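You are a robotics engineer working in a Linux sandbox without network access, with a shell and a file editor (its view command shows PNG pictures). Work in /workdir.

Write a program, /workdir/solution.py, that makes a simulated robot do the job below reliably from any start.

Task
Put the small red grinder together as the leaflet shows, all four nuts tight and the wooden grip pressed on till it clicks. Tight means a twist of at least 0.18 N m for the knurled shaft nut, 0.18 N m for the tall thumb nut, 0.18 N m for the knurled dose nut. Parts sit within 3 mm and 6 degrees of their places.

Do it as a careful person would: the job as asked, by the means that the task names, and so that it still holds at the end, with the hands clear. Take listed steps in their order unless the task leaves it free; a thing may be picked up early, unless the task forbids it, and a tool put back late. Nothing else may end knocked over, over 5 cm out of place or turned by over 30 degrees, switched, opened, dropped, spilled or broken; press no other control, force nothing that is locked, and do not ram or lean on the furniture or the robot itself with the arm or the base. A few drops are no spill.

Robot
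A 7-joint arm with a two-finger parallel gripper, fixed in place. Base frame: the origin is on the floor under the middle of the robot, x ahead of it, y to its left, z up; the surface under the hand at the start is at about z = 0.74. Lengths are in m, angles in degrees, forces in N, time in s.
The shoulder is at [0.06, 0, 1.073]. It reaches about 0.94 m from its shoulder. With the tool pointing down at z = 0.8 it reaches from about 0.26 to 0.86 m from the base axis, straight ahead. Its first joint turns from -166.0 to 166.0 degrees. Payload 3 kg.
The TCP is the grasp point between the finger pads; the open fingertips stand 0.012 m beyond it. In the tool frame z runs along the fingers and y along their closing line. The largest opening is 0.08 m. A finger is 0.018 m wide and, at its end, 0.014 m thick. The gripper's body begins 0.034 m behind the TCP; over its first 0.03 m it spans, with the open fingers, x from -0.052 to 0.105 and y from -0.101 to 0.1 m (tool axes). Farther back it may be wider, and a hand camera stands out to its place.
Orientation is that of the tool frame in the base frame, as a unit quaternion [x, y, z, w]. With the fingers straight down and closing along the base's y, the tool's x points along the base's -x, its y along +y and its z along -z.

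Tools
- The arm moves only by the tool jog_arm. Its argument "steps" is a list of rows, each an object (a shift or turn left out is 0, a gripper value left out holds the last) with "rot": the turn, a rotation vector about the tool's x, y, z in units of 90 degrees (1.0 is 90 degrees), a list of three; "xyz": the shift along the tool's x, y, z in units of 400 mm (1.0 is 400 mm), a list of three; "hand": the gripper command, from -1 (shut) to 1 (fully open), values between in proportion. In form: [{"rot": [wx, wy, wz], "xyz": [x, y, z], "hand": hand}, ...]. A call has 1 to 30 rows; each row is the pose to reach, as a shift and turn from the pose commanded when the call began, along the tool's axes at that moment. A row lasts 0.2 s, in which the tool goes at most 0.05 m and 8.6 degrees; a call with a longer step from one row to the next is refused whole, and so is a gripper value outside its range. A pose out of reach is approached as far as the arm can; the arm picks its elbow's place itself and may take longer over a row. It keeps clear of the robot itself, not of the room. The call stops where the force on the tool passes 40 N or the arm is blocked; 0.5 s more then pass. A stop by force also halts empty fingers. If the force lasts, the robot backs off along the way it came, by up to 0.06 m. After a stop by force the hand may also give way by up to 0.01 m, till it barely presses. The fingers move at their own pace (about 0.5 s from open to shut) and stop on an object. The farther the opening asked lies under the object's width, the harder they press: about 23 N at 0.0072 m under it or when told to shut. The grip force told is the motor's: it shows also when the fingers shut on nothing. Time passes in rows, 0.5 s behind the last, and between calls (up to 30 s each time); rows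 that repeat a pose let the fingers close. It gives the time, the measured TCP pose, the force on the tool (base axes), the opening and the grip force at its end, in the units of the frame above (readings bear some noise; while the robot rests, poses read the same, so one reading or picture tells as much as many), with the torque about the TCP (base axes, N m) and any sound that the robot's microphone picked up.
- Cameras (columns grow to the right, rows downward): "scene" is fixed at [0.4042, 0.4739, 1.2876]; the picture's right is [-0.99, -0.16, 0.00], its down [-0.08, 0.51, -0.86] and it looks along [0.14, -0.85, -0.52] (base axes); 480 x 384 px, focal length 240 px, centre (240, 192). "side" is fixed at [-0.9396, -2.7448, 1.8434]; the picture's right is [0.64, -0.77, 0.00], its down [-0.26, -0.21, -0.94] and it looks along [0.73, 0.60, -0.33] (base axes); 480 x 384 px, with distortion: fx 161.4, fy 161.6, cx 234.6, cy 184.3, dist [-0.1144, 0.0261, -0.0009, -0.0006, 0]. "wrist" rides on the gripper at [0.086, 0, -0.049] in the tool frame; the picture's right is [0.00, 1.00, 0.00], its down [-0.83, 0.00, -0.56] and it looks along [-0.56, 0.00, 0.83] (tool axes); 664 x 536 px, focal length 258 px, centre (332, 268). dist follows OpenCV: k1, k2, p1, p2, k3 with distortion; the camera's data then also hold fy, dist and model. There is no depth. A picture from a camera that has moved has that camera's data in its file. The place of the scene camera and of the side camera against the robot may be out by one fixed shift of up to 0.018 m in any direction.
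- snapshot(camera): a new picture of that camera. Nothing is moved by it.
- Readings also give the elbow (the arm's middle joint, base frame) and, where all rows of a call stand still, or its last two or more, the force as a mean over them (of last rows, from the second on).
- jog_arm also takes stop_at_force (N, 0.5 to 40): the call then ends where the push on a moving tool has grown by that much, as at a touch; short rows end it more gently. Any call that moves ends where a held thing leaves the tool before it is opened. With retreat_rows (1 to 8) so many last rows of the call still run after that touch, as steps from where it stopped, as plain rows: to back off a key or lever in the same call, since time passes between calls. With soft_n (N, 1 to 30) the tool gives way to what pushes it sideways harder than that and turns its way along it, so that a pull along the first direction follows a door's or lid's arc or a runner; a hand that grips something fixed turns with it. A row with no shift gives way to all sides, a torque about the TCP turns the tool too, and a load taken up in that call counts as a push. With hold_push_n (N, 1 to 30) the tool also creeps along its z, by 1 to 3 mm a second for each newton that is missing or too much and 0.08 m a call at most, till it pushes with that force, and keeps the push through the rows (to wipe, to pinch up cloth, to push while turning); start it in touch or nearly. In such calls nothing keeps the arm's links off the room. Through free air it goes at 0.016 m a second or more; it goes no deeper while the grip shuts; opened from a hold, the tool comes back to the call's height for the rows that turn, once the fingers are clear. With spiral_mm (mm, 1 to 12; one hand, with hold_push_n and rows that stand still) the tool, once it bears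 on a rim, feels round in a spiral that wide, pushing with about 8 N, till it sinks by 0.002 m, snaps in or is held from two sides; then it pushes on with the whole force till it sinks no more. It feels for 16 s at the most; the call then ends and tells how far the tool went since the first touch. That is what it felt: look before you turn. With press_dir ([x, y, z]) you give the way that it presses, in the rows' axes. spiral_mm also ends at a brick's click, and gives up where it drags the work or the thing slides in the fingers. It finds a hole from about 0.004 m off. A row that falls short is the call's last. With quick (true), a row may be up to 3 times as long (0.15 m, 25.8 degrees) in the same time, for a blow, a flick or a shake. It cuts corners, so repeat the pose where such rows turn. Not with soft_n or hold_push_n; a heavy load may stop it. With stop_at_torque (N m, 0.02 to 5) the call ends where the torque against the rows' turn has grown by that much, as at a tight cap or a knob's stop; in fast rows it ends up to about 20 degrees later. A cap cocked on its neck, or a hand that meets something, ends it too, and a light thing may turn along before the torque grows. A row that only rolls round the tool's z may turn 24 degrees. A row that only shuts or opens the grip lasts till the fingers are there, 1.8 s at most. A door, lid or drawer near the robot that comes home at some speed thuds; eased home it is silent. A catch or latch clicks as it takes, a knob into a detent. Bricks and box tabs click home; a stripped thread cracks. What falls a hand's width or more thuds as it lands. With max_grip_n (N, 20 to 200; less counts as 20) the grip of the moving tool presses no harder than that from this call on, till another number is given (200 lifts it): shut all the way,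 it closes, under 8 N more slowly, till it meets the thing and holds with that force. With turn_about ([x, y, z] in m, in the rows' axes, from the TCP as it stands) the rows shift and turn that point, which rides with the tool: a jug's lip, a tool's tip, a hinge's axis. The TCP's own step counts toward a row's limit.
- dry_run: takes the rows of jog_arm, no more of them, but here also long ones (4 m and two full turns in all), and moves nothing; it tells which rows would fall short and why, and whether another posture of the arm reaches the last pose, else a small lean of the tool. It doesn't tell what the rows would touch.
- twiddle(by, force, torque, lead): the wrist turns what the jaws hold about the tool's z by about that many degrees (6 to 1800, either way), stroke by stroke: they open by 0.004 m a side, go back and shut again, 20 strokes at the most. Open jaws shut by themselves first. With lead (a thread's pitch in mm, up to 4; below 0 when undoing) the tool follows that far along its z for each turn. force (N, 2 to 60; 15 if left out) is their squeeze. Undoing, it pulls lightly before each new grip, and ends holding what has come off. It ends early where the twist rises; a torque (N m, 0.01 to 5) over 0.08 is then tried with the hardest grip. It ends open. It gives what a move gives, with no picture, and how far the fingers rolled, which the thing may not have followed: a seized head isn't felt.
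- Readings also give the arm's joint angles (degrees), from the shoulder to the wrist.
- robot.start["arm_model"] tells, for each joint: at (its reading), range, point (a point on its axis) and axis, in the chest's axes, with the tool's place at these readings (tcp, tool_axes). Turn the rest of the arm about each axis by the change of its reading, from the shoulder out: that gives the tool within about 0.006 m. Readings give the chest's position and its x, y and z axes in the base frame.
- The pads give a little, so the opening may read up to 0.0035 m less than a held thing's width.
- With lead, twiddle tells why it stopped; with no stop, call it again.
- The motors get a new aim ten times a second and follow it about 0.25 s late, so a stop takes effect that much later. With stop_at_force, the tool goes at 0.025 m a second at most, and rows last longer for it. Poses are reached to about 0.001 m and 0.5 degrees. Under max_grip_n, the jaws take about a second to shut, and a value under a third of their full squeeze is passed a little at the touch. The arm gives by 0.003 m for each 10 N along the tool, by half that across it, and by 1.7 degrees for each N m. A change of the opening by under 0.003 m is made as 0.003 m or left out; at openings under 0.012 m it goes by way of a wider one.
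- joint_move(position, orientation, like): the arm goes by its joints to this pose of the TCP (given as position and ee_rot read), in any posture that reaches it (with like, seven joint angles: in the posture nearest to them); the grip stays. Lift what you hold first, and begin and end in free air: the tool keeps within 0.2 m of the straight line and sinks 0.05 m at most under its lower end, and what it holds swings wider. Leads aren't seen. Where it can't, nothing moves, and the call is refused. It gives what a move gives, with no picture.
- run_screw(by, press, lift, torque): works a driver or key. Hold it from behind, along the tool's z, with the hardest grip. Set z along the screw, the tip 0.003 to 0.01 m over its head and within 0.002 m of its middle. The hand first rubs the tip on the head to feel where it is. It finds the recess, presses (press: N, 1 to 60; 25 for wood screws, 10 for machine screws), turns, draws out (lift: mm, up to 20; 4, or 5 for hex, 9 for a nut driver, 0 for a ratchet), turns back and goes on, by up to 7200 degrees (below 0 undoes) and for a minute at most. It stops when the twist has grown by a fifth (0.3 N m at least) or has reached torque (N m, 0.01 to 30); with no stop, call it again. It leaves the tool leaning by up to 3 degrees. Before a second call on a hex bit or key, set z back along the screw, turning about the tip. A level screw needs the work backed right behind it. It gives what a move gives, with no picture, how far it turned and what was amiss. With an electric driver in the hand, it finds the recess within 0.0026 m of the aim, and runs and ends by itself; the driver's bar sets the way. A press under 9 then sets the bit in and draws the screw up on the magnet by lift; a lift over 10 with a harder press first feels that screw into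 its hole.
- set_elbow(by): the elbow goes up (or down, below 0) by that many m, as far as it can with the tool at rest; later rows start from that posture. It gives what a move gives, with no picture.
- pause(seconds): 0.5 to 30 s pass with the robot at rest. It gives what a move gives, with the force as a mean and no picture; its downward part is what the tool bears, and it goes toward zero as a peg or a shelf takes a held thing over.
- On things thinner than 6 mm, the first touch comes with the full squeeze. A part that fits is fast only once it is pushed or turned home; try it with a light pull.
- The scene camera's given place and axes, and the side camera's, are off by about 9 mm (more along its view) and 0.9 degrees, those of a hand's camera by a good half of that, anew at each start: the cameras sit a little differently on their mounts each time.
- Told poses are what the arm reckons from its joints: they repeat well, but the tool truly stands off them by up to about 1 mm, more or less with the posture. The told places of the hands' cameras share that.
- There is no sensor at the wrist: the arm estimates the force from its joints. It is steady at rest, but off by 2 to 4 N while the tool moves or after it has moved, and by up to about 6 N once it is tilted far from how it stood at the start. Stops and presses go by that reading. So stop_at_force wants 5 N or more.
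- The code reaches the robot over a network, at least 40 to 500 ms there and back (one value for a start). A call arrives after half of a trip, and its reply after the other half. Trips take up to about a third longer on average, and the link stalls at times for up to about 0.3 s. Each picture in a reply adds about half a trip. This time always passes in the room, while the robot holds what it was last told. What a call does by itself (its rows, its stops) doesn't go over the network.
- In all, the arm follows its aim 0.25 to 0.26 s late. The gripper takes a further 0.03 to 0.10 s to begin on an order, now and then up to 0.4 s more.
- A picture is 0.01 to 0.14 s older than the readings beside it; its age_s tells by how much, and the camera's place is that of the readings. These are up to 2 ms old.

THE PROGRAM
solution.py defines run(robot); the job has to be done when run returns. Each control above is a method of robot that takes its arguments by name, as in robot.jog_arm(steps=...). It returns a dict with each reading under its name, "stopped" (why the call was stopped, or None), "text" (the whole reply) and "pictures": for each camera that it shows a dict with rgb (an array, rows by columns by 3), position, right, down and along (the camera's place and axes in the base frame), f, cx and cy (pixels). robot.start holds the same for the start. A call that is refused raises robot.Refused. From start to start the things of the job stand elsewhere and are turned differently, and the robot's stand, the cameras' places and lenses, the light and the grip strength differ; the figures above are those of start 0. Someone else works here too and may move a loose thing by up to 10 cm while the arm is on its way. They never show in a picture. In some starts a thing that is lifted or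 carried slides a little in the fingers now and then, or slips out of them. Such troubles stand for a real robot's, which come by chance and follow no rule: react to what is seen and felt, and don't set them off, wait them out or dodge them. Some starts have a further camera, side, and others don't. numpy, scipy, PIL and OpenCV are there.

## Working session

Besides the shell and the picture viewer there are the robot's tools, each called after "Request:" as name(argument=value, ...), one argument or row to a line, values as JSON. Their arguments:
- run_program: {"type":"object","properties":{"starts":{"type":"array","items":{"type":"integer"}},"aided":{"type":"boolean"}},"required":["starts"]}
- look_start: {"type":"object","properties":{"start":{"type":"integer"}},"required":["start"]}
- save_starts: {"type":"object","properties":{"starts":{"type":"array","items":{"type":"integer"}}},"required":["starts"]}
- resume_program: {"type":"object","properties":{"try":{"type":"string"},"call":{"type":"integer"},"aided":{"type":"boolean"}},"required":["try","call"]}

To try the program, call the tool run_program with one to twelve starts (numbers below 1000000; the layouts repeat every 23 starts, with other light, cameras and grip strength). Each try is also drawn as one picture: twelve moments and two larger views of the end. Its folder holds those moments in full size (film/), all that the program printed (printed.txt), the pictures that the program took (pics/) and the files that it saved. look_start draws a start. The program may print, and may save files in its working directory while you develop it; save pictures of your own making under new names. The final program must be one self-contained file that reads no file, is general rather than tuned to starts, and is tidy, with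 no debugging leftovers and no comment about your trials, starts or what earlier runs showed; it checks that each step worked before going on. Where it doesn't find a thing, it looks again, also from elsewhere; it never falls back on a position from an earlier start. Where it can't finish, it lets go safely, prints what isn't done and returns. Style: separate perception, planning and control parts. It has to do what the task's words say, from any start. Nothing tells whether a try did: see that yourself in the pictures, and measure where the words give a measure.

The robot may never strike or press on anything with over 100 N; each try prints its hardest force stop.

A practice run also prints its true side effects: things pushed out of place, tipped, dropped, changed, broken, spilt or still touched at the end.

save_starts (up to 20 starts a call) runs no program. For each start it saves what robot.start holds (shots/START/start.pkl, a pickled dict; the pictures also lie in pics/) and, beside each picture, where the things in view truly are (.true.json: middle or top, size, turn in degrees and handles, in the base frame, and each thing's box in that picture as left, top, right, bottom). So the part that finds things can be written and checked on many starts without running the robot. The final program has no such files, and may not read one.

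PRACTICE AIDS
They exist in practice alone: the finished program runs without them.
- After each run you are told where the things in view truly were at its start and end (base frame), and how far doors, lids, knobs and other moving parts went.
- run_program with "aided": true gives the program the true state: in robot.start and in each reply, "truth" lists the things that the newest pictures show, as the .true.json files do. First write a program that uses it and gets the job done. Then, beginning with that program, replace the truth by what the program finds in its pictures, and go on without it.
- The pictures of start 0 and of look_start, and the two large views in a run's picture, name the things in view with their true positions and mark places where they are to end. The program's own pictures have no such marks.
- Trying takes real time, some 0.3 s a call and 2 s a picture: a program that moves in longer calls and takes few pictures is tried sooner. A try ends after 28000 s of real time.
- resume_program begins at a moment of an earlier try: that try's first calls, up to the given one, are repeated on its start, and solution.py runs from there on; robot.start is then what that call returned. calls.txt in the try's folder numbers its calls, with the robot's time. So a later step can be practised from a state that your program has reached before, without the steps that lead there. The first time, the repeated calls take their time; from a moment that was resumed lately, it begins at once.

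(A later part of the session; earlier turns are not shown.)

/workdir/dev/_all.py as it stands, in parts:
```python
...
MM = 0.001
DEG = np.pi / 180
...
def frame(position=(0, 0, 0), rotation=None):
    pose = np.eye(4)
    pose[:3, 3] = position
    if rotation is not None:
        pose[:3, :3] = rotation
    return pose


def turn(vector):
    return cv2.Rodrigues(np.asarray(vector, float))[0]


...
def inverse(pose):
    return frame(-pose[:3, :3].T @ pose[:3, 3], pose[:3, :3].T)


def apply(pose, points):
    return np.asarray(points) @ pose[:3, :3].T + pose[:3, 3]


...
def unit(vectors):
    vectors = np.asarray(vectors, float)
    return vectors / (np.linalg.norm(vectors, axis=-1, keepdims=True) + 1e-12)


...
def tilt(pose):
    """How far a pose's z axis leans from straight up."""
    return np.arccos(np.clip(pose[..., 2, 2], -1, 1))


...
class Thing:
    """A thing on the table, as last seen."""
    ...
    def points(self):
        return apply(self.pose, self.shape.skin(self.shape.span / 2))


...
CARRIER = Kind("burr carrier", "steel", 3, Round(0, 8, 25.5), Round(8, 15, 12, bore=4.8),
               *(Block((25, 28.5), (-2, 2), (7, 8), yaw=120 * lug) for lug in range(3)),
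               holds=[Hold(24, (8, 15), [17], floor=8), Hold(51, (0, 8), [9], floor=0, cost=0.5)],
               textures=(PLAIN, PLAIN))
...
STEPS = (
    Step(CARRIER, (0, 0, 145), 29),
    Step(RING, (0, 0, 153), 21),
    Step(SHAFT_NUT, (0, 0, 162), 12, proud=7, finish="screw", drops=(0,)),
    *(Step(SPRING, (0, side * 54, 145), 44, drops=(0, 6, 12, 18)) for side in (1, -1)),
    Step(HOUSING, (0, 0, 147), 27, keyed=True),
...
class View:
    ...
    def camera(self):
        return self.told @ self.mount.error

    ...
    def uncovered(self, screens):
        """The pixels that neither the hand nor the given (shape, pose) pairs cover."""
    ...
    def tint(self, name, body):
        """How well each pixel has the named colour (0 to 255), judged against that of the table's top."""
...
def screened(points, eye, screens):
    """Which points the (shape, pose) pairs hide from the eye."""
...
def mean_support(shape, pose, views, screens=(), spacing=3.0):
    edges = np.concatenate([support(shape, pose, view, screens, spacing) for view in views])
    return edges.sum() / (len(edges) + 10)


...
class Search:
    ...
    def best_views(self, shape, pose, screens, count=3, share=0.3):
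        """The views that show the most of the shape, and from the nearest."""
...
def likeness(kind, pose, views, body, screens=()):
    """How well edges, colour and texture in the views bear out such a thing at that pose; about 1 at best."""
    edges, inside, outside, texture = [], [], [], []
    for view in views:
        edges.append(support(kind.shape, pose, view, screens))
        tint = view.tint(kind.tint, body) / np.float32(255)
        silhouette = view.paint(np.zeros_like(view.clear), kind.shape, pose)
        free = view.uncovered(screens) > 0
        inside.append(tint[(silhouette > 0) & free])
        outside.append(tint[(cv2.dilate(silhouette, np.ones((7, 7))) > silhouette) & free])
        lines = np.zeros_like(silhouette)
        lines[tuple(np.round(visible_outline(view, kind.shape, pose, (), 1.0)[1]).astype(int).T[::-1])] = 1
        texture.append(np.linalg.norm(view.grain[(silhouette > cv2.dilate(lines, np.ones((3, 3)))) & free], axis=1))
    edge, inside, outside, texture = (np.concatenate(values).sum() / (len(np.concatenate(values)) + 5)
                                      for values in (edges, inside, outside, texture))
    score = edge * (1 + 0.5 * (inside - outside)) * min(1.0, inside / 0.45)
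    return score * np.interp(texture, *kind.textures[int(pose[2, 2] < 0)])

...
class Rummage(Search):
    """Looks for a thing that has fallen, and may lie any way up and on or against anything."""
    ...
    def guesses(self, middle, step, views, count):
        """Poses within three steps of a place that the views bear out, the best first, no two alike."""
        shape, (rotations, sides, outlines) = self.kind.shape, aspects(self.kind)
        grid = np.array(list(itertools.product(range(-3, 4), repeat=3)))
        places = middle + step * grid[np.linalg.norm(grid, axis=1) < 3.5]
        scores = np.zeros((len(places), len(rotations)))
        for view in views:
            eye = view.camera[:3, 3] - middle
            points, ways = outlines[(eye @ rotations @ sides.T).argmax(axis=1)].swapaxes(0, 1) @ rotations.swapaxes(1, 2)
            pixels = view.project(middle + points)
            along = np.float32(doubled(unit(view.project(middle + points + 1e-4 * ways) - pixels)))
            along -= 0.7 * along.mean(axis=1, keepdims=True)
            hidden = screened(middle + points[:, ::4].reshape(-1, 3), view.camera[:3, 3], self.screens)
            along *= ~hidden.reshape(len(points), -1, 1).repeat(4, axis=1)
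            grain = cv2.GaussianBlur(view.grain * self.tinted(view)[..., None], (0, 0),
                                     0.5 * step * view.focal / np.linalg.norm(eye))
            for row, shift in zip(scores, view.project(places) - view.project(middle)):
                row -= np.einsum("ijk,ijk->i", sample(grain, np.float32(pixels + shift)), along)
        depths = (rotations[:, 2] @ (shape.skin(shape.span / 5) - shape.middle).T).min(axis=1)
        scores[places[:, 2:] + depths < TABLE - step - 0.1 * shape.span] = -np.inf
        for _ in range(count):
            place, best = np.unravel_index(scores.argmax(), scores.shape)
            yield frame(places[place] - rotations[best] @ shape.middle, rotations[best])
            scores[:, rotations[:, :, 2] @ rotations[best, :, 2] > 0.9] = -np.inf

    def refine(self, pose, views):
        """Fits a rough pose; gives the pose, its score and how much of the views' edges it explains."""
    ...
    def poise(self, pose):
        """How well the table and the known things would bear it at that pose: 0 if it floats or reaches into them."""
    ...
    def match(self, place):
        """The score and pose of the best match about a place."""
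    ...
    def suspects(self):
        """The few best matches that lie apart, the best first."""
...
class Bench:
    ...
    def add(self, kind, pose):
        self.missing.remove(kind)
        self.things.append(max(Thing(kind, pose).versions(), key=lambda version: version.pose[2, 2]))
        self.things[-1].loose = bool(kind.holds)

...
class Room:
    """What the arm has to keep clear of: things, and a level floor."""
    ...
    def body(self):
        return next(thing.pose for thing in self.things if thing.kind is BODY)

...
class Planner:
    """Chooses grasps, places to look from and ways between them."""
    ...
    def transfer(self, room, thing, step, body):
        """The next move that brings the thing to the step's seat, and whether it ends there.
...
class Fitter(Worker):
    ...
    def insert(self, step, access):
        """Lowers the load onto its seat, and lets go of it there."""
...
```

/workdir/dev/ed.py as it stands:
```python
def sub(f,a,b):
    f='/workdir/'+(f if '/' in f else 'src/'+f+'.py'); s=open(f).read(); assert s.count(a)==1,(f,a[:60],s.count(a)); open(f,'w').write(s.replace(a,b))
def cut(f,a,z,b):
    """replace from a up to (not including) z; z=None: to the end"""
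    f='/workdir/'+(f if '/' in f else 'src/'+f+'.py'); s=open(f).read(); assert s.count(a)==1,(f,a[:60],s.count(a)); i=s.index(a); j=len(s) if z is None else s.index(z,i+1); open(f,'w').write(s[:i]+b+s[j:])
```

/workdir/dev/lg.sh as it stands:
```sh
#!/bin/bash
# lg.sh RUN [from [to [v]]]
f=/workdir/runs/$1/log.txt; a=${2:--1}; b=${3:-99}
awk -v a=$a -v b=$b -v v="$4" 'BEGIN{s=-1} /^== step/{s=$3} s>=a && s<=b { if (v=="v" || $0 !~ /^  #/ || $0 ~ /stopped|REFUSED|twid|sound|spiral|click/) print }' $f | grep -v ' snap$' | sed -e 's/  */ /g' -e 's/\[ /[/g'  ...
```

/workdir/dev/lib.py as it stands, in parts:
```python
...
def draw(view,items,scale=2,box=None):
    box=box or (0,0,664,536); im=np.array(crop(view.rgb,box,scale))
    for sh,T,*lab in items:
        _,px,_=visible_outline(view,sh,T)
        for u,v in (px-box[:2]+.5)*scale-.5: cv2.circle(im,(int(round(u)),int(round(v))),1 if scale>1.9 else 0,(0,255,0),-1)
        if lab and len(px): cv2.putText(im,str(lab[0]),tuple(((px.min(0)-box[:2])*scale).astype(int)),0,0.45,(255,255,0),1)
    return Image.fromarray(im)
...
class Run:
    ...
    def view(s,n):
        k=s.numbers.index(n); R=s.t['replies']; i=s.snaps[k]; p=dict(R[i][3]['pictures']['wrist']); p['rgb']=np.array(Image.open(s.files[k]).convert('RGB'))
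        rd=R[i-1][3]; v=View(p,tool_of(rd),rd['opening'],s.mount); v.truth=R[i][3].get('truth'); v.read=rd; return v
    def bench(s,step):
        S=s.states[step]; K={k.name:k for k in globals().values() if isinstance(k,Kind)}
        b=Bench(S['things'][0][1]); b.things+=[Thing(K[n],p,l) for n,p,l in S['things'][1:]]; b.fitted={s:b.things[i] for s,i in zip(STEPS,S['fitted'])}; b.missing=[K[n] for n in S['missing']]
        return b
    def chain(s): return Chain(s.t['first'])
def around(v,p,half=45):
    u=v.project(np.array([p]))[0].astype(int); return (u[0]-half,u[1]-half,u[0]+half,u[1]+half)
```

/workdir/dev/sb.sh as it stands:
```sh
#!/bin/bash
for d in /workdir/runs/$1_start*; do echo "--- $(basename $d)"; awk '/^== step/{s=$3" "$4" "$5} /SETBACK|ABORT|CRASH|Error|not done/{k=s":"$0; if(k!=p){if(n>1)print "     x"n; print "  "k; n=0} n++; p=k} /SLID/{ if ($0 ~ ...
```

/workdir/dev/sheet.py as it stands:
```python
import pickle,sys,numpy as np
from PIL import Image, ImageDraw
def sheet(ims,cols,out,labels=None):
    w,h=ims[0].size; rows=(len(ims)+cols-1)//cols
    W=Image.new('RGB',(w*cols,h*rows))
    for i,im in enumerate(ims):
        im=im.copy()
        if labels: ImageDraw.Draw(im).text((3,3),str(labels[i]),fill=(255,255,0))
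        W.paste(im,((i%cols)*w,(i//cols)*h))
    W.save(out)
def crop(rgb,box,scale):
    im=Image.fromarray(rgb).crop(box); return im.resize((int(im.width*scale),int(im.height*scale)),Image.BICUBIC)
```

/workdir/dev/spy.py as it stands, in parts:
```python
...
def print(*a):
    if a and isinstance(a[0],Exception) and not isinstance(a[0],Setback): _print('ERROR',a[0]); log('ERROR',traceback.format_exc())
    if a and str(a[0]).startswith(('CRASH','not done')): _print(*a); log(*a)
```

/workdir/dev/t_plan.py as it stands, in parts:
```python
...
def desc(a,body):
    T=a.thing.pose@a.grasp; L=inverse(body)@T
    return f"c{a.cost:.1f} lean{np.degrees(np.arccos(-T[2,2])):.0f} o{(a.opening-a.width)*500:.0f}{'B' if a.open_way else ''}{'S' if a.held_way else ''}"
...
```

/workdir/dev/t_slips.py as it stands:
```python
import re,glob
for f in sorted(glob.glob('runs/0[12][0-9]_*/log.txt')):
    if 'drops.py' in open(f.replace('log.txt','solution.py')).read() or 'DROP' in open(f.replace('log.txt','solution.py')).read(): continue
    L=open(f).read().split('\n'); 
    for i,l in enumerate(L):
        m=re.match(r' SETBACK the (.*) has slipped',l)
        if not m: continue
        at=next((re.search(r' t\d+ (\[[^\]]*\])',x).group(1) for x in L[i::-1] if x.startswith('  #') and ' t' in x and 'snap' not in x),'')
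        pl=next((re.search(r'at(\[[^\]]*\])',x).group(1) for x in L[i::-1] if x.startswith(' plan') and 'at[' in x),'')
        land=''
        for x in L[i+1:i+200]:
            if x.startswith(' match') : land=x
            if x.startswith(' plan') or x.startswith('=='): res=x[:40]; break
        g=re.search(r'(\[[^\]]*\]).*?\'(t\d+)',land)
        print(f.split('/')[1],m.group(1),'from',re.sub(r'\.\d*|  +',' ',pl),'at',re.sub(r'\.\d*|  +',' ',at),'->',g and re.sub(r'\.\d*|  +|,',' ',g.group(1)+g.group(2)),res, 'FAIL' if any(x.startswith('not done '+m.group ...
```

```bash
cd /workdir && W=210 dev/lg.sh 032_start162 | head -90; dev/sb.sh 032 | cut -c1-220 | head -60
```

```text
 calib s0.69 n6 body [498.6 455.8 740.] -134.68058860235126 mount [-3.8 1.9 -2.4] [0.4 0. -0.3]
 search 0.5 45s found ['grounds tray[199 185 7]', 'large lid[-78 164 15]', 'hopper[7 -146 49]', 'doser glass[-62 285 39]', 'small lid[123 381 15]', 'burr housing[33 -347 26]', 'rack[210 -270 10]', 'ring stand[-
 search 0.3 0s found [] missing []
 search 0.3 0s found [] missing []
 confirm dose plate True s1.12 n3 d[-0.2 -0.1 0.2] r[-0.1 0.2 0.] 
 grip dose plate s0.76 n380 o19.9 d[-0.1 0.3 -0.2] r[-0. -0.2 0.] 
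 track s0.88 
 #78 [14, 5] t169 [104.4 -252.6 16.4] l1 F[-2.5 -0.5 0.] o19.9 g43 q[81 38 -9 115 13 27 92] stopped in row 14 (force)
== step 0 burr carrier (call 80) 303MB
 plan 1s burr carrier direct 7.0 [c1.1 lean10 w51 o64 t0 at[-170.6 -171.9 7.4] q[60 82 -2 33 -5 57 42]] -> [c4.4 lean10 w51 o64 t0 at[1.5 -0. 160.5] q[49 23 -2 116 -8 33 39]]
 confirm burr carrier True s0.68 n3 d[-0.2 -0.1 0.1] r[-0. 0.2 -0.] 
 grip burr carrier s0.54 n488 o52.8 d[-0.2 -1.1 -0.1] r[-0.1 0. -0.7] 
 #99 [14] t239 [0.5 -1.5 221.3] l10 F[-0.3 -1. 0.9] o0.0 g32 q[61 18 -14 115 -2 39 35] stopped in row 14: the held thing left the tool; the commanded pose is now the measured one
 SETBACK the burr carrier has slipped
 inspect burr carrier s0.16 d[-1.3 2.9 25.7] r[8.2 -1. -2.6] 
 inspect burr carrier s0.12 d[-1. 2.1 26.] r[9.1 2. -26.] 
 SETBACK the burr carrier does not sit right
 search 0.5 0s found [] missing ['burr carrier']
 suspects burr carrier 33s ['[113 355 23]t143', '[8 24 168]t121']
 match s0.26 (array([127.5, 364.7, 16.9]), 't147', '')
 match s0.39 (array([5.9, 21.2, 162.8]), 't160', '')
 search 0.5 0s found [] missing ['burr carrier']
 suspects burr carrier 36s []
 search 0.5 0s found [] missing ['burr carrier']
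 suspects burr carrier 32s []
 search 0.3 0s found [] missing ['burr carrier']
 search 0.5 0s found [] missing ['burr carrier']
 suspects burr carrier 29s ['[139 -120 13]t144']
 search 0.5 0s found [] missing ['burr carrier']
 suspects burr carrier 34s ['[136 -122 22]t125']
 search 0.3 0s found [] missing ['burr carrier']
 SETBACK the burr carrier is not to be seen
 search 0.5 0s found [] missing ['burr carrier']
 suspects burr carrier 26s ['[254 -238 5]t174']
 match s0.34 (array([244.6, -223.4, 25.4]), 't106', '')
 search 0.5 0s found [] missing ['burr carrier']
 suspects burr carrier 29s []
 search 0.3 0s found [] missing ['burr carrier']
 SETBACK the burr carrier is not to be seen
 search 0.5 0s found [] missing ['burr carrier']
 suspects burr carrier 29s ['[139 -120 12]t143']
 search 0.5 0s found [] missing ['burr carrier']
 suspects burr carrier 29s ['[263 -225 8]t153']
 match s0.17 (array([258.9, -210.9, 22.]), 't127', '')
 search 0.3 0s found [] missing ['burr carrier']
 SETBACK the burr carrier is not to be seen
not done burr carrier
hardest []
--- 032_start161
 4 spring : SETBACK something is not where it was
 6 thumb nut: track s0.76 SLID d[-1.7 0.2 2.4] r[-0.1 0.5 0.1] 
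 13 wooden grip: track s0.62 SLID d[6.7 0. 7. ] r[ 0.1 14.9 0. ] 
 18 grounds tray: track s0.82 SLID d[1.9 0.3 5.8] r[-0.7 6.2 -0.2] 
--- 032_start162
 0 burr carrier: SETBACK the burr carrier has slipped
 0 burr carrier: SETBACK the burr carrier does not sit right
 0 burr carrier: SETBACK the burr carrier is not to be seen
 x3
 0 burr carrier:not done burr carrier
--- 032_start163
 1 burr ring: SETBACK the burr ring is not where it was
 1 burr ring: SETBACK something is not where it was
 13 wooden grip: track s0.53 SLID d[-5.3 0.6 9. ] r[-0.5 -4.4 -0.2] 
 16 finger guard: SETBACK the finger guard has slipped
--- 032_start164
 1 burr ring: SETBACK the hopper is not where it was
 1 burr ring: SETBACK something is not where it was
--- 032_start165
 18 grounds tray: track s0.79 SLID d[-0. 0.1 2.1] r[0.3 0.1 0.2] 
--- 032_start166
--- 032_start168
--- 032_start169
 3 spring : SETBACK the hopper is not where it was
 16 finger guard: SETBACK the finger guard has slipped
--- 032_start170
 10 sweeper : SETBACK something is in the way to the sweeper
 18 grounds tray: track s0.82 SLID d[1. 0.3 3.8] r[-0.3 3.3 0.3] 
--- 032_start171
 6 thumb nut: SETBACK the thumb nut has slipped
 10 sweeper : SETBACK the sweeper does not sit right
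--- 032_start172
 1 burr ring: SETBACK the burr ring is not where it was
 1 burr ring: SETBACK something is not where it was
 6 thumb nut: track s0.72 SLID d[-3.3 0.2 7.5] r[-0.1 -7.1 0.1] 
--- 032_start173
 5 burr housing: SETBACK the burr housing is not where it was
 5 burr housing: SETBACK something is not where it was
```

View /workdir/runs/032_start162/film.png

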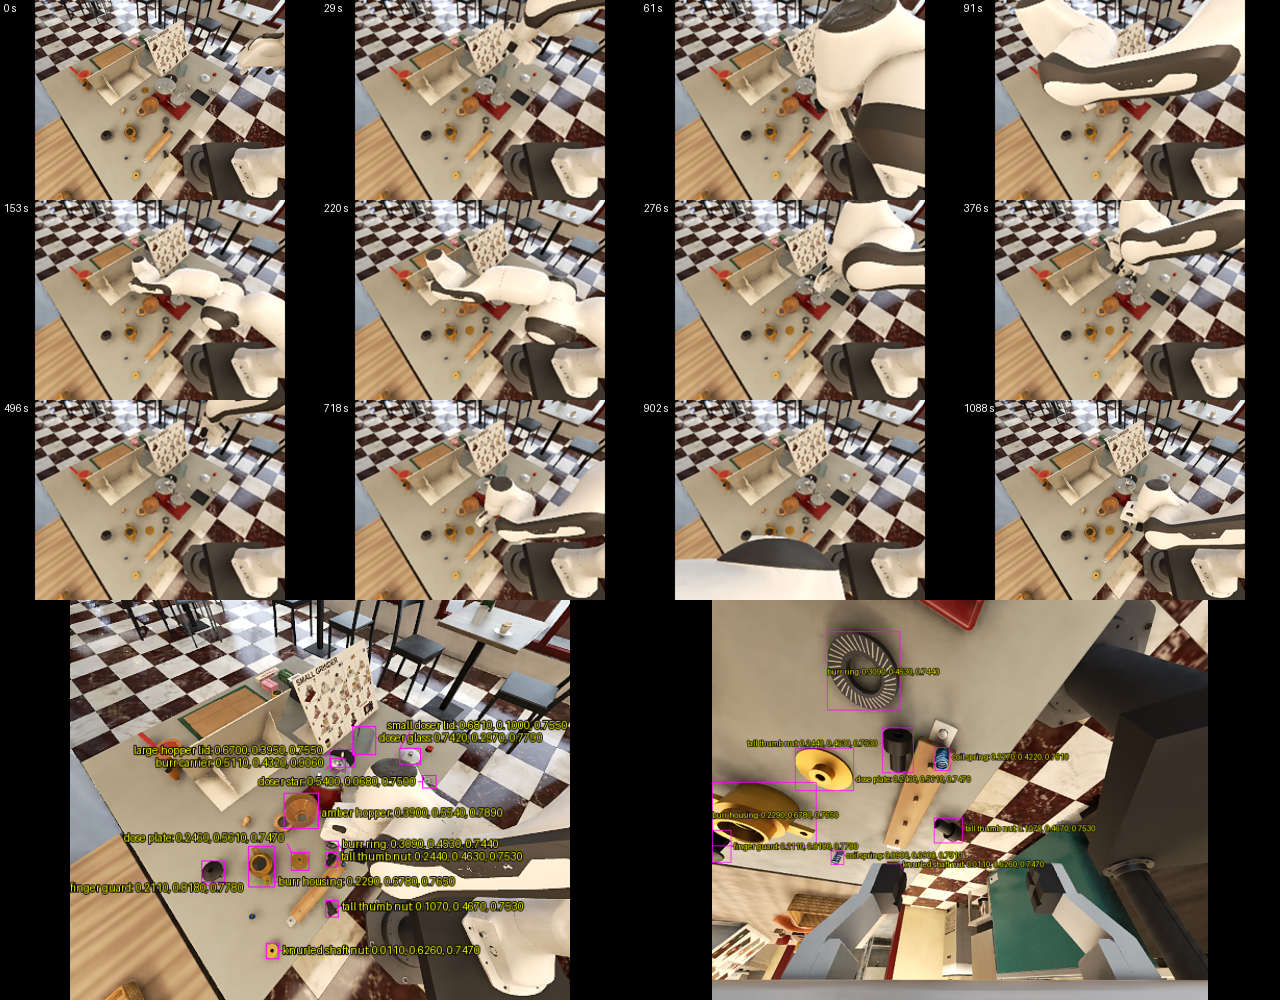

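```bash
cd /workdir && cat dev/lib.py; W=150 dev/lg.sh 032_start162 0 0 v | sed -n 18,75p | cut -c1-130
```

```text
import sys,glob,pickle,time,json,os
sys.path[:0]=['dev']
_src=''.join(open(f).read() for f in sorted(glob.glob('src/*.py')))
if open('dev/_all.py').read()!=_src: open(f'/tmp/_all{os.getpid()}','w').write(_src); os.system(f'cp /tmp/_all{os.getpid()} dev/_t{os.getpid()}; mv dev/_t{os.getpid()} dev/_all.py')
from _all import *
from sheet import *
np.set_printoptions(precision=3,suppress=True,linewidth=160)
def tool_of(r): return frame(r['position'],Rotation.from_quat(r['ee_rot']).as_matrix())
def draw(view,items,scale=2,box=None):
    box=box or (0,0,664,536); im=np.array(crop(view.rgb,box,scale))
    for sh,T,*lab in items:
        _,px,_=visible_outline(view,sh,T)
        for u,v in (px-box[:2]+.5)*scale-.5: cv2.circle(im,(int(round(u)),int(round(v))),1 if scale>1.9 else 0,(0,255,0),-1)
        if lab and len(px): cv2.putText(im,str(lab[0]),tuple(((px.min(0)-box[:2])*scale).astype(int)),0,0.45,(255,255,0),1)
    return Image.fromarray(im)
def load(k,run='007'):
    d=pickle.load(open(f'runs/{run}_start{k}/shots.pkl','rb')); m=Mount(); vs=[]
    for p in d['shots']:
        v=View(p,tool_of(p['read']),p['read']['opening'],m); v.tag=p['tag']; v.truth=p.get('truth'); v.read=p['read']; vs.append(v)
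    m.error=d['error']; return d,vs
class Run:
    def __init__(s,run):
        s.run=run; s.t=pickle.load(open(f'runs/{run}/trace.pkl','rb')); s.states=s.t['states']
        st=s.states[min(k for k in s.states if k!='end')] if len(s.states)>1 else s.states['end']
        s.mount=Mount(); s.mount.samples,s.mount.told,s.mount.error=st['mount']; s.body=st['things'][0][1]
        R=s.t['replies']; s.snaps=[i for i,r in enumerate(R) if r[1]=='snapshot']; s.files=sorted(glob.glob(f'runs/{run}/pics/*_wrist.png'),key=lambda f:int(os.path.basename(f).split('_')[0]))[-len(s.snaps):]
        s.numbers=[R[i][0] for i in s.snaps]
    def view(s,n):
        k=s.numbers.index(n); R=s.t['replies']; i=s.snaps[k]; p=dict(R[i][3]['pictures']['wrist']); p['rgb']=np.array(Image.open(s.files[k]).convert('RGB'))
        rd=R[i-1][3]; v=View(p,tool_of(rd),rd['opening'],s.mount); v.truth=R[i][3].get('truth'); v.read=rd; return v
    def bench(s,step):
        S=s.states[step]; K={k.name:k for k in globals().values() if isinstance(k,Kind)}
        b=Bench(S['things'][0][1]); b.things+=[Thing(K[n],p,l) for n,p,l in S['things'][1:]]; b.fitted={s:b.things[i] for s,i in zip(STEPS,S['fitted'])}; b.missing=[K[n] for n in S['missing']]
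        return b
    def chain(s): return Chain(s.t['first'])
def around(v,p,half=45):
    u=v.project(np.array([p]))[0].astype(int); return (u[0]-half,u[1]-half,u[0]+half,u[1]+half)
 #102 [3] t243 [4.5 -7.3 239.8] l0 F[-1.1 1.2 -0.2] o64.2 g0 q[59 20 -14 107 6 54 43]
 #105 [21] t250 [1.2 25.1 237.] l12 F[-0.5 0. 0.2] o64.2 g0 q[35 21 7 105 12 57 -106]
 inspect burr carrier s0.16 d[-1.3 2.9 25.7] r[8.2 -1. -2.6] 
 #108 [12] t258 [-25. 8.3 262.5] l12 F[-1.3 1.4 0.3] o64.2 g0 q[33 31 15 84 -6 78 -171]
 inspect burr carrier s0.12 d[-1. 2.1 26.] r[9.1 2. -26.] 
 SETBACK the burr carrier does not sit right
 #111 [9] t267 [-85.3 -24.7 344.8] l12 F[-2. -2.5 -0.8] o64.2 g0 q[31 25 20 87 -8 58 -188]
 #114 [29] t276 [156.3 -19.6 319.3] l0 F[-0.6 -1.1 1.6] o64.2 g0 q[35 -12 14 133 3 58 6]
 #117 [15] t282 [-11. 151.6 318.7] l0 F[-0.6 -0.4 0.1] o64.2 g0 q[29 20 4 93 -2 67 -107]
 #120 [12] t287 [213.4 29.7 319.3] l0 F[0.5 -1.5 1.1] o64.2 g0 q[33 -22 9 143 4 59 -21]
 #123 [15] t293 [100. -124.1 319.4] l0 F[0.2 -1.6 0.2] o64.2 g0 q[30 1 30 119 -1 60 100]
 #126 [30] t302 [10.3 75. 320.2] l0 F[0.1 -0.3 -0.6] o64.2 g0 q[9 16 33 102 -9 65 -121]
 #127 [2] t303 [7. 89.4 319.3] l0 F[-1.7 0.8 -1.3] o64.2 g0 q[7 17 34 101 -11 65 -136]
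 #130 [9] t307 [127.7 118.7 318.8] l0 F[-1.2 1.5 -0.2] o64.2 g0 q[4 -5 28 126 3 59 -89]
 #133 [15] t313 [203.1 -55.3 319.6] l0 F[0.5 -1. -1.5] o64.2 g0 q[7 -26 44 140 20 61 18]
 #134 set_[0.02] t314 [202.8 -55.1 319.7] l0 F[-0.8 0.2 0.1] o64.2 g0 q[25 -21 27 140 11 59 25]
 search 0.5 0s found [] missing ['burr carrier']
 suspects burr carrier 33s ['[113 355 23]t143', '[8 24 168]t121']
 #137 [14] t349 [137.8 339.4 142.5] l1 F[0.3 -0.5 0.] o64.2 g0 q[5 22 6 118 -3 39 -7]
 #140 [18] t356 [113.9 384.4 142.3] l0 F[-1.3 -0.5 0.6] o64.2 g0 q[-13 32 24 107 -17 46 -120]
 #143 [30] t365 [97.6 336.4 141.6] l0 F[-1. 1. 0.] o64.2 g0 q[24 28 -11 111 7 42 75]
 #144 [2] t366 [94.6 333. 142.8] l0 F[-0.4 -0.8 -0.1] o64.2 g0 q[27 28 -13 110 9 43 88]
 match s0.26 (array([127.5, 364.7, 16.9]), 't147', '')
 #147 [11] t376 [8.2 -4. 289.2] l0 F[0.2 0.4 0.8] o64.2 g0 q[46 15 1 105 -1 60 87]
 #150 [12] t381 [81.7 15.4 266.6] l24 F[-0.8 0.2 0.1] o64.2 g0 q[39 -2 5 141 -5 17 9]
 #153 [12] t387 [17.9 51.7 288.1] l0 F[-1.5 -1. -0.9] o64.2 g0 q[33 14 8 107 -2 60 -78]
 match s0.39 (array([5.9, 21.2, 162.8]), 't160', '')
 #156 [16] t398 [174.7 -360.2 341.] l12 F[-0.3 -0.6 -0.2] o64.2 g0 q[64 12 25 101 -14 75 -47]
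 #159 [7] t403 [205.7 -141.1 340.7] l12 F[-0.6 -0.5 -0.1] o64.2 g0 q[53 -13 15 130 -7 70 -51]
 #162 [7] t407 [233.5 71.1 339.5] l12 F[0.3 2.1 0.2] o64.2 g0 q[42 -22 -1 139 -11 69 -54]
 #165 [6] t411 [266.3 245.6 340.4] l12 F[0.7 -0.6 -1.7] o64.2 g0 q[27 -15 -11 132 -11 72 -39]
 #168 [6] t415 [267.8 439.9 340.7] l12 F[-0.5 0.3 1.3] o64.2 g0 q[17 8 -20 106 -6 75 -41]
 #171 [8] t419 [29.3 379.5 339.9] l12 F[1.1 -1.6 1.2] o64.2 g0 q[22 43 -16 53 9 97 -10]
 #174 [12] t424 [2.6 251.5 340.2] l12 F[1.8 -0.3 0.3] o64.2 g0 q[30 25 -4 83 -10 76 -70]
 #177 [6] t428 [-96.5 70.6 340.8] l12 F[1.3 0.8 0.7] o64.2 g0 q[42 43 2 52 -11 91 -56]
 #180 [6] t431 [-55.4 -91.2 340.1] l12 F[2.4 -0.7 -0.4] o64.2 g0 q[51 28 8 78 -16 76 -78]
 #183 [12] t436 [102.8 -381.7 315.4] l0 F[-0.2 0.1 1.2] o64.2 g0 q[72 20 10 94 -4 66 24]
 search 0.5 0s found [] missing ['burr carrier']
 suspects burr carrier 36s []
 #186 [6] t470 [271.9 -322.7 314.] l0 F[-0.2 1.1 -0.6] o64.2 g0 q[72 -9 16 131 3 58 -15]
 #189 [8] t474 [223.7 -74.8 313.6] l0 F[-1. 0.9 0.9] o64.2 g0 q[64 -21 -7 144 -2 58 -61]
 #192 [5] t478 [233.5 71.3 340.4] l12 F[0.4 0.6 0.5] o64.2 g0 q[53 -22 -11 139 -15 70 -51]
 #195 [8] t482 [309.8 312.5 314.] l0 F[-1.7 0.2 1.2] o64.2 g0 q[38 -21 -35 140 -14 59 -68]
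 #196 set_[0.01] t483 [310.3 312.7 314.3] l0 F[-2.1 -0.5 0.9] o64.2 g0 q[33 -20 -30 140 -11 58 -69]
 #199 [6] t487 [335.4 433.7 314.3] l0 F[-1.3 3.4 0.6] o64.2 g0 q[25 -6 -35 126 -3 58 -48]
 #202 [7] t492 [105.9 405.3 314.] l0 F[-3.7 -0.2 0.7] o64.2 g0 q[29 21 -24 94 9 66 -38]
 #205 [9] t496 [41.7 307.2 314.] l0 F[-0.6 -0.2 0.] o64.2 g0 q[28 21 -11 93 5 67 -85]
 #208 [7] t500 [-107.6 150.5 313.6] l0 F[-0.7 0.2 -0.2] o64.2 g0 q[37 42 -5 59 3 80 -87]
 #211 [8] t505 [-55.6 -91.1 338.9] l12 F[-0.3 0.7 -0.8] o64.2 g0 q[58 28 -2 79 -11 75 -81]
 #214 [12] t510 [101.9 -381.8 313.3] l0 F[-0.9 -1.5 -0.9] o64.2 g0 q[83 21 -2 93 0 66 21]
 search 0.5 0s found [] missing ['burr carrier']
 suspects burr carrier 32s []
 search 0.3 0s found [] missing ['burr carrier']
 #217 [5] t543 [254.1 -401.6 339.1] l12 F[0.3 0. 0.] o64.2 g0 q[86 9 6 104 2 78 11]
 #220 [7] t548 [253.5 -176.9 340.5] l12 F[-0.8 0.8 -2.1] o64.2 g0 q[79 -15 -6 131 -3 75 -6]
 #223 [7] t552 [253.7 48.3 339.6] l12 F[-1.3 0.4 0.4] o64.2 g0 q[66 -26 -21 140 -16 75 -27]
 #226 [6] t556 [268.4 214.5 340.5] l12 F[-0.1 1.5 -0.3] o64.2 g0 q[52 -20 -32 133 -14 76 -12]
 #229 [7] t560 [267.8 439.8 341.2] l12 F[0. -0.2 -0.1] o64.2 g0 q[40 10 -44 107 -2 75 -44]
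```

```bash
cd /workdir && cat > dev/t.py <<'E'
from lib import *
R=Run('032_start162'); p=np.array([0.511,0.432,0.906])
ims=[];L=[]
for n in (104,107,110,149,152,155):
    v=R.view(n); ims.append(draw(v,[],3,around(v,p,70))); L.append(str(n))
sheet(ims,3,'v/a.png',L)
E
python3 dev/t.py
```

```text
(no output)
```

View /workdir/v/a.png

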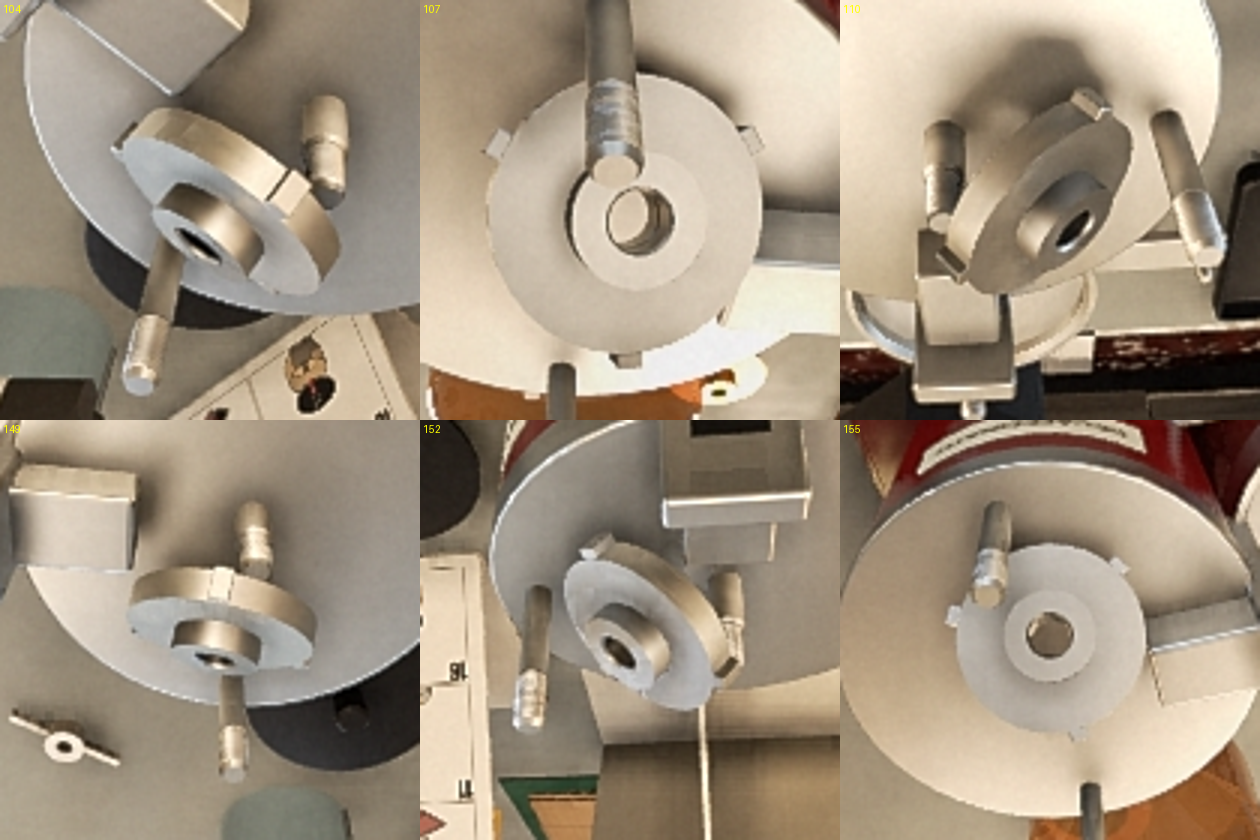

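```bash
cd /workdir && cat > dev/t.py <<'E'
from lib import *
R=Run('032_start162'); p=np.array([0.511,0.432,0.906]); b=R.bench('end'); body=b.body.pose
B=lambda q:np.round(apply(inverse(body),q)*1000,1)
vs=[R.view(n) for n in (149,152,155)]
M=Rummage(body,vs,CARRIER,b.things); sh=CARRIER.shape
rot=body[:3,:3]@turn(X*-45*DEG); pose=frame(p-rot@sh.middle,rot)
T,s,e=M.refine(pose,vs); print('true',B(apply(T,sh.middle)),tilt(T)/DEG,s,e,'poise',M.poise(T),'sup',mean_support(sh,T,vs,M.screens))
place=apply(body,np.array([8,24,168])*MM)
for step in np.maximum(sh.span/np.array([6,12]),2*MM):
    views=M.best_views(sh,frame(place-sh.middle),M.screens); print(len(views),step)
    for g in M.guesses(place,step,views,8):
        T2,s,e=M.refine(g,views); print(B(apply(g,sh.middle)),round(tilt(g)/DEG),'->',B(apply(T2,sh.middle)),round(tilt(T2)/DEG),round(s,2),round(e),M.poise(T2))
ims=[draw(v,[(sh,T)],3,around(v,p,70)) for v in vs]+[Image.fromarray(np.array(crop(np.dstack([v.tint('steel',body)]*3),around(v,p,70),3))) for v in vs]
sheet(ims,3,'v/a.png')
E
python3 dev/t.py
```

```text
true [  8.   25.3 165.9] 39.17479842022675 0.0 282.73918025770973 poise 1.0 sup 0.5632254586806967
3 0.006335089554781618
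[  3.5  28.5 155.3] 150 -> [  5.4  21.1 162.8] 154 0.39 110 1.0
[  8.   24.  161.7] 30 -> [  4.7  23.5 163.1] 33 0.0 170 1.0
[ -1.  24. 149.] 135 -> [  2.1  17.6 152.9] 155 0.0 61 1.0
[  3.5  19.5 155.3] 135 -> [  4.5  17.9 159. ] 141 0.0 114 1.0
[  3.5  28.5 155.3] 180 -> [  5.7  26.9 158.2] 175 0.25 74 1.0
[  3.5  28.5 161.7] 30 -> [  7.4  30.9 167.8] 32 0.23 109 1.0
[ -1.   24.  155.3] 120 -> [ -1.4  21.5 157.5] 123 0.0 51 0.0
[  8.   24.  161.7] 150 -> [  7.1  21.2 165. ] 143 0.0 101 1.0
3 0.003167544777390809
[  5.8  26.2 164.8] 45 -> [  5.4  25.4 166.3] 39 0.0 280 1.0
[  5.8  26.2 158.5] 165 -> [  5.9  21.9 163.8] 160 0.33 115 1.0
[  5.8  21.8 158.5] 135 -> [  7.   21.1 160.5] 141 0.0 175 1.0
[  5.8  26.2 161.7] 15 -> [  4.5  23.4 162.8] 30 0.0 173 1.0
[  5.8  21.8 161.7] 135 -> [  5.5  21.4 164.6] 140 0.25 99 1.0
[  3.5  28.5 164.8] 45 -> [  5.2  28.8 167.1] 52 0.24 103 1.0
[ 12.5  28.5 171.2] 120 -> [ 10.9  27.7 175. ] 121 0.26 76 1.0
[  8.   28.5 161.7] 165 -> [  8.5  24.  163.9] 164 0.2 95 0.9902619867179054
```

View /workdir/v/a.png

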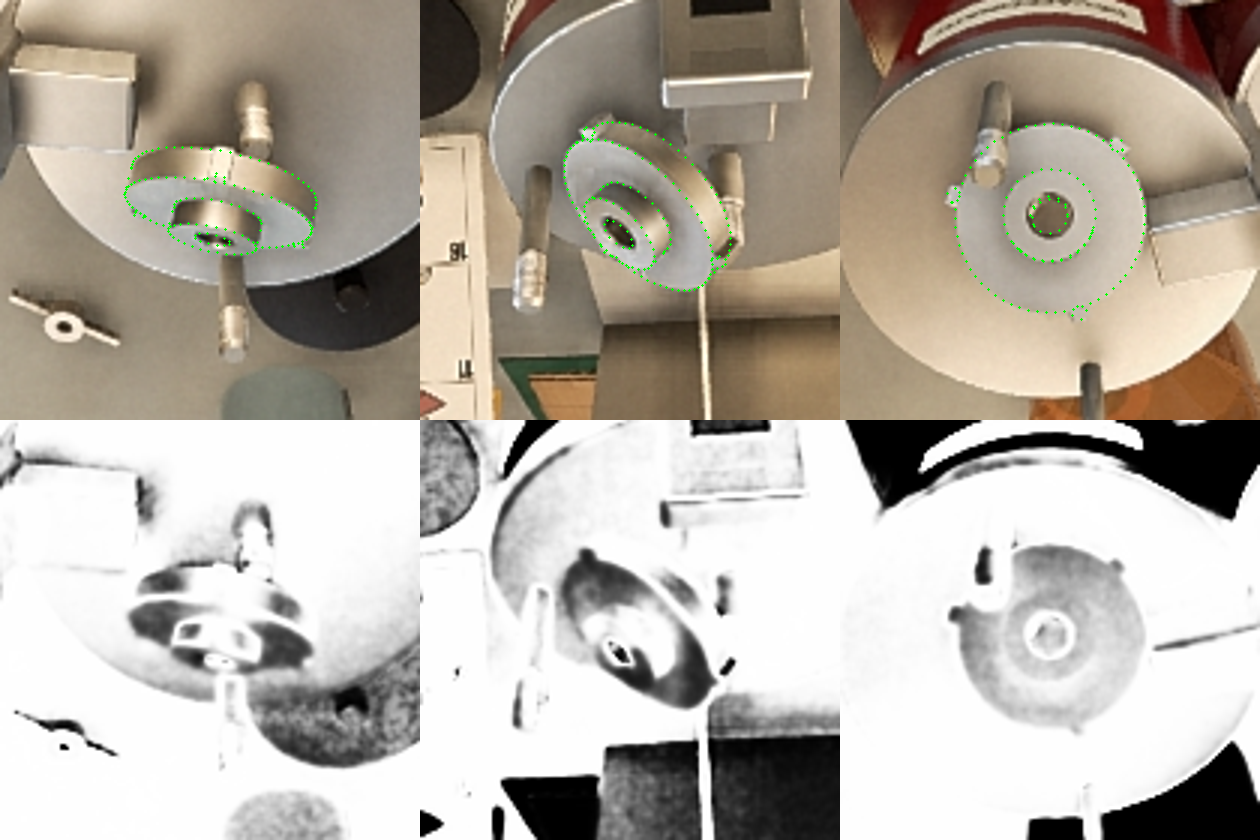

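```bash
cd /workdir && python3 - <<'E'
import sys; sys.path.insert(0,'dev')
from ed import *
sub('d_find',"""    edges, inside, outside, texture = [], [], [], []
    for view in views:""","""    points, edges, inside, outside, texture = Thing(kind, pose).points(), [], [], [], []
    for view in views:""")
sub('d_find',"""        free = view.uncovered(screens) > 0
""","""        eye = view.camera[:3, 3]
        ahead = points + 4 * MM * unit(eye - points)
        free = view.uncovered([screen for screen in screens if screened(ahead, eye, [screen]).mean() > 0.35]) > 0
""")
E
cat >> dev/t.py <<'E'
print(M.match(place)[0]); 
vs=[R.view(n) for n in R.numbers if 111<n<137]
t0=time.time(); print([(B(x.middle),round(tilt(x.pose)/DEG)) for x in Rummage(body,vs,CARRIER,b.things).suspects()],time.time()-t0)
vs=[R.view(n) for n in R.numbers if 156<n<186]
t0=time.time(); print([(B(x.middle),round(tilt(x.pose)/DEG)) for x in Rummage(body,vs,CARRIER,b.things).suspects()],time.time()-t0)
from t_plan import desc
b.add(CARRIER,T); th=b.things[-1]; P=Planner(R.chain()); mv,direct=P.transfer(Room(b.things),th,STEPS[0],body); print(direct,mv and (mv.cost,desc(mv.pick,body),desc(mv.place,body)))
E
python3 dev/t.py; python3 dev/t_slips.py | cut -c1-170 | tail -50
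```

```text
true [  8.   25.3 165.9] 39.17479842022675 0.5974968517894499 282.73918025770973 poise 1.0 sup 0.5632254586806967
3 0.006335089554781618
[  3.5  28.5 155.3] 150 -> [  5.4  21.1 162.8] 154 0.38 110 1.0
[  8.   24.  161.7] 30 -> [  4.7  23.5 163.1] 33 0.36 170 1.0
[ -1.  24. 149.] 135 -> [  2.1  17.6 152.9] 155 0.25 61 1.0
[  3.5  19.5 155.3] 135 -> [  4.5  17.9 159. ] 141 0.42 114 1.0
[  3.5  28.5 155.3] 180 -> [  5.7  26.9 158.2] 175 0.27 74 1.0
[  3.5  28.5 161.7] 30 -> [  7.4  30.9 167.8] 32 0.22 109 1.0
[ -1.   24.  155.3] 120 -> [ -1.4  21.5 157.5] 123 0.0 51 0.0
[  8.   24.  161.7] 150 -> [  7.1  21.2 165. ] 143 0.32 101 1.0
3 0.003167544777390809
[  5.8  26.2 164.8] 45 -> [  5.4  25.4 166.3] 39 0.6 280 1.0
[  5.8  26.2 158.5] 165 -> [  5.9  21.9 163.8] 160 0.39 115 1.0
[  5.8  21.8 158.5] 135 -> [  7.   21.1 160.5] 141 0.61 175 1.0
[  5.8  26.2 161.7] 15 -> [  4.5  23.4 162.8] 30 0.37 173 1.0
[  5.8  21.8 161.7] 135 -> [  5.5  21.4 164.6] 140 0.34 99 1.0
[  3.5  28.5 164.8] 45 -> [  5.2  28.8 167.1] 52 0.22 103 1.0
[ 12.5  28.5 171.2] 120 -> [ 10.9  27.7 175. ] 121 0.24 76 1.0
[  8.   28.5 161.7] 165 -> [  8.5  24.  163.9] 164 0.32 95 0.9902619867179054
0.5959196695621871
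[(array([  5.7,  25.4, 166.6]), 39), (array([113.3, 355.2,  22.6]), 143)] 31.304234504699707
[(array([  6.9,  20.9, 160.7]), 141), (array([ 50. ,  11.6, 165.4]), 166), (array([ 253.8, -264.2,   18.3]), 128)] 29.209432363510132
True (np.float64(4.74070686223691), 'c2.6 lean35 o7', 'c1.1 lean5 o7')
014_start1 dose nut from [156  477  9 ] at [ 96  45  201 ] -> None  plan 0s dose nut direct 0.3 [c0.2 lean1 
015_start25 shaft nut from [ 50  -232  6 ] at [ 49  -230  225 ] -> None  plan 0s shaft nut direct 1.0 [c0.0 lean FAIL
015_start29 burr housing from [ -56  -435  25 ] at [ -56  -435  76 ] -> None  plan 0s burr housing direct 1.1 [c0.5 l 
015_start29 burr housing from [ -56  -435  25 ] at [ 196  -499  175 ] -> None  plan 0s burr housing direct 1.1 [c0.5 l 
015_start29 large lid from [196  499  14 ] at [142  438  327 ] -> None  plan 0s large lid direct 0.0 [c0.0 lean 
015_start30 doser star from [ 87  139  10 ] at [129  -18  227 ] -> None  plan 0s large lid direct 0.0 [c0.0 lean FAIL
015_start34 burr housing from [ 52  -516  25 ] at [ -12  -402  283 ] -> None  plan 0s large lid direct 0.0 [c0.0 lean FAIL
018_start102 hopper from [-128  -257  49 ] at [ -80  -280  117 ] -> None  plan 0s hopper direct 0.0 [c0.0 lean0 w 
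018_start103 burr housing from [ 52  -516  25 ] at [ -24  -357  161 ] -> [ -60   -360   25 ]t0  plan 0s burr housing direct 0.1 [c0.1 l 
018_start103 dose plate from [ 62  273  7 ] at [ 57  228  65 ] -> [ 58   260   7 ]t1  plan 0s dose plate direct 1.7 [c0.3 lea 
018_start92 spring from [-34  257  7  ] at [-28  261  108 ] -> [-26   266   6 ]t94  plan 1s spring direct 7.4 [c1.1 lean31  
018_start92 spring from [-26  266  7 ] at [-47  181  84 ] -> [-53   167   6 ]t84  plan 2s spring direct 9.4 [c2.8 lean24  
018_start92 thumb nut from [ 49  -96  12 ] at [ 79  -342  61 ] -> [ -36   -287   11 ]t89  plan 0s thumb nut direct 6.0 [c1.0 lean 
018_start92 small lid from [187  471  15 ] at [136  395  136 ] -> [164   432   15 ]t1  plan 0s small lid direct 0.2 [c0.0 lean 
018_start92 hopper from [ 35  501  48 ] at [ -2  274  127 ] -> [-13   387   49 ]t0  plan 0s hopper direct 0.0 [c0.0 lean0 w 
018_start92 hopper from [-13  387  49 ] at [ -4  256  131  ] -> [-17   368   49 ]t0  plan 0s hopper direct 0.0 [c0.0 lean0 w 
018_start93 burr carrier from [150  288  8  ] at [ 44  137  192 ] -> [ 59   154   8 ]t0  plan 0s burr carrier direct 1.9 [c0.1 l 
018_start94 burr ring from [ -73  -328  4 ] at [ -72  -328  39 ] -> [ -73   -329   4 ]t1  plan 1s burr ring direct 2.1 [c0.0 lean 
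018_start95 finger guard from [-137  -306  36 ] at [-136  -306  98 ] -> [-137   -306   37  ]t1  plan 1s finger guard direct 1.3 [c0.4 l 
018_start97 wooden grip from [ 63  -227  11 ] at [ 103  -347  17 ] -> [ 98   -408    11 ]t82  plan 0s wooden grip direct 4.6 [c1.7 le FAIL
018_start97 hopper from [ -14  -123  51 ] at [ 46  -27  322 ] -> [ -36    -125   42 ]t60  plan 1s hopper direct 3.2 [c2.2 lean30  FAIL
021_start97 hopper from [ -14  -123  50 ] at [ 28  -153  157 ] -> [ -42   -130   42 ]t61  plan 1s hopper direct 3.5 [c2.5 lean37  
022_start115 dose plate from [ 59  214  7 ] at [ 58  214  43 ] -> [ 58   215   7 ]t1  plan 1s dose plate direct 1.8 [c0.2 lea 
022_start116 thumb nut from [ 88  -336  11 ] at [ 84  -291  133 ] -> [ -84   -333   10 ]t76  plan 0s thumb nut direct 5.5 [c1.5 lean 
022_start119 burr ring from [ 191  -495  5 ] at [ 191  -496  45 ] -> [ 190   -495   5 ]t1  plan 1s burr ring direct 2.1 [c0.0 lean 
022_start119 dose nut from [108  366  9 ] at [ 90  63  196 ] -> [119   103   13 ]t90  plan 15s grounds tray ASIDE 0.1 [c0.1 l 
022_start121 spring from [ 15  -161  12 ] at [ 7  -60  237 ] -> [ 224   -257   17  ]t89  plan 17s spring ASIDE 3.2 [c0.8 lean2 w 
022_start121 spring from [ 115  -364  6 ] at [ 85  -319  114 ] -> [ -24   -316   7 ]t77  plan 3s finger guard ASIDE 0.1 [c0.0 le 
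022_start123 dose plate from [200  488  6 ] at [199  488  111 ] -> [194   482   6 ]t0  plan 0s dose plate direct 1.5 [c0.3 lea 
022_start123 dose plate from [194  482  6 ] at [192  481  111 ] -> [194   481    7  ]t1  plan 0s dose plate direct 1.5 [c0.3 lea 
025_start15 shaft nut from [ -76  -434  7 ] at [ -75  -434  40 ] -> [ -75   -435   7 ]t180  plan 0s shaft nut direct 0.3 [c0.2 lean 
025_start15 doser star from [ 83  -275  10 ] at [ 83  -273  141 ] -> [ 48   -220   10 ]t180  plan 6s doser star ASIDE 38.1 [c3.1 lea 
025_start15 grounds tray from [208  173  7  ] at [167  221  40 ] -> [208   175   6 ]t1  plan 1s grounds tray direct 5.8 [c1.6 l 
025_start17 thumb nut from [ 128  -494  12 ] at [ 13  -352  149 ] -> [-170   -361    11  ]t79  plan 0s thumb nut direct 5.9 [c0.3 lean 
025_start21 thumb nut from [ 166  -123  13 ] at [ 183  -125  45  ] -> [ 167    -122   11 ]t78  plan 1s thumb nut direct 8.5 [c2.1 lean 
027_start106 large lid from  at [-140  16  188  ] -> [ 195   -444   19 ]t4 == step 0 burr carrier (call 211) 291MB 
028_start143 thumb nut from [ 128  -409  12 ] at [ 36  -266  142 ] -> [ 43   -238   10 ]t77  plan 9s thumb nut ASIDE 2.7 [c1.1 lean9 
028_start143 dose nut from [245  330  8 ] at [245  330  40 ] -> [246   332   8 ]t1  plan 0s dose nut direct 0.2 [c0.2 lean5 
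028_start152 grounds tray from [146  146  7 ] at [156  226  164 ] -> [176   238   7 ]t1  plan 0s grounds tray direct 0.4 [c0.0 l 
029_start149 burr ring from [ 94  -444  4 ] at [ -9  -126  199 ] -> [ -6   -123   5 ]t3  plan 3s hopper ASIDE 0.0 [c0.0 lean0 w3 
029_start149 thumb nut from [ 72  -175  13 ] at [ 34  -131  147 ] -> [ 85   -118   12 ]t90  plan 9s thumb nut ASIDE 8.0 [c4.6 lean3 
029_start149 small lid from [161  421  15 ] at [111  311  60 ] -> [141   364   15 ]t0  plan 1s small lid direct 0.0 [c0.0 lean 
029_start149 hopper from [ 100  -343  49 ] at [ -14  -197  190 ] -> [ -24   -264   41 ]t60  plan 1s None FAIL
029_start154 spring from [ 234  -440  11 ] at [ 147  -363  85 ] -> [ 194   -428   7 ]t92  plan 2s spring direct 7.3 [c0.9 lean25  
029_start155 spring from [ 237  -497  11 ] at [-10  -14  224 ] -> [-32   -96    7 ]t93  plan 10s spring direct 3.3 [c1.2 lean20 FAIL
029_start158 thumb nut from [ 57  -138  13 ] at [ 83  -281  83 ] -> [ 67   -333   12 ]t91  plan 1s thumb nut direct 6.9 [c0.3 lean 
029_start158 dose plate from [ 46  242  7 ] at [ 48  150  189 ] -> [ 45   170   7 ]t0  plan 1s dose plate direct 1.3 [c0.4 lea 
029_start158 finger guard from [ 31  -474  37 ] at [ 31  -474  190  ] -> [ 118   -558   26 ]t124  plan 12s finger guard ASIDE 26.2 [c8.3  
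029_start159 doser star from [ 192  -508  10 ] at [ 192  -508  52 ] -> [ 193   -506   10 ]t0  plan 2s doser star direct 4.5 [c0.1 lea 
```

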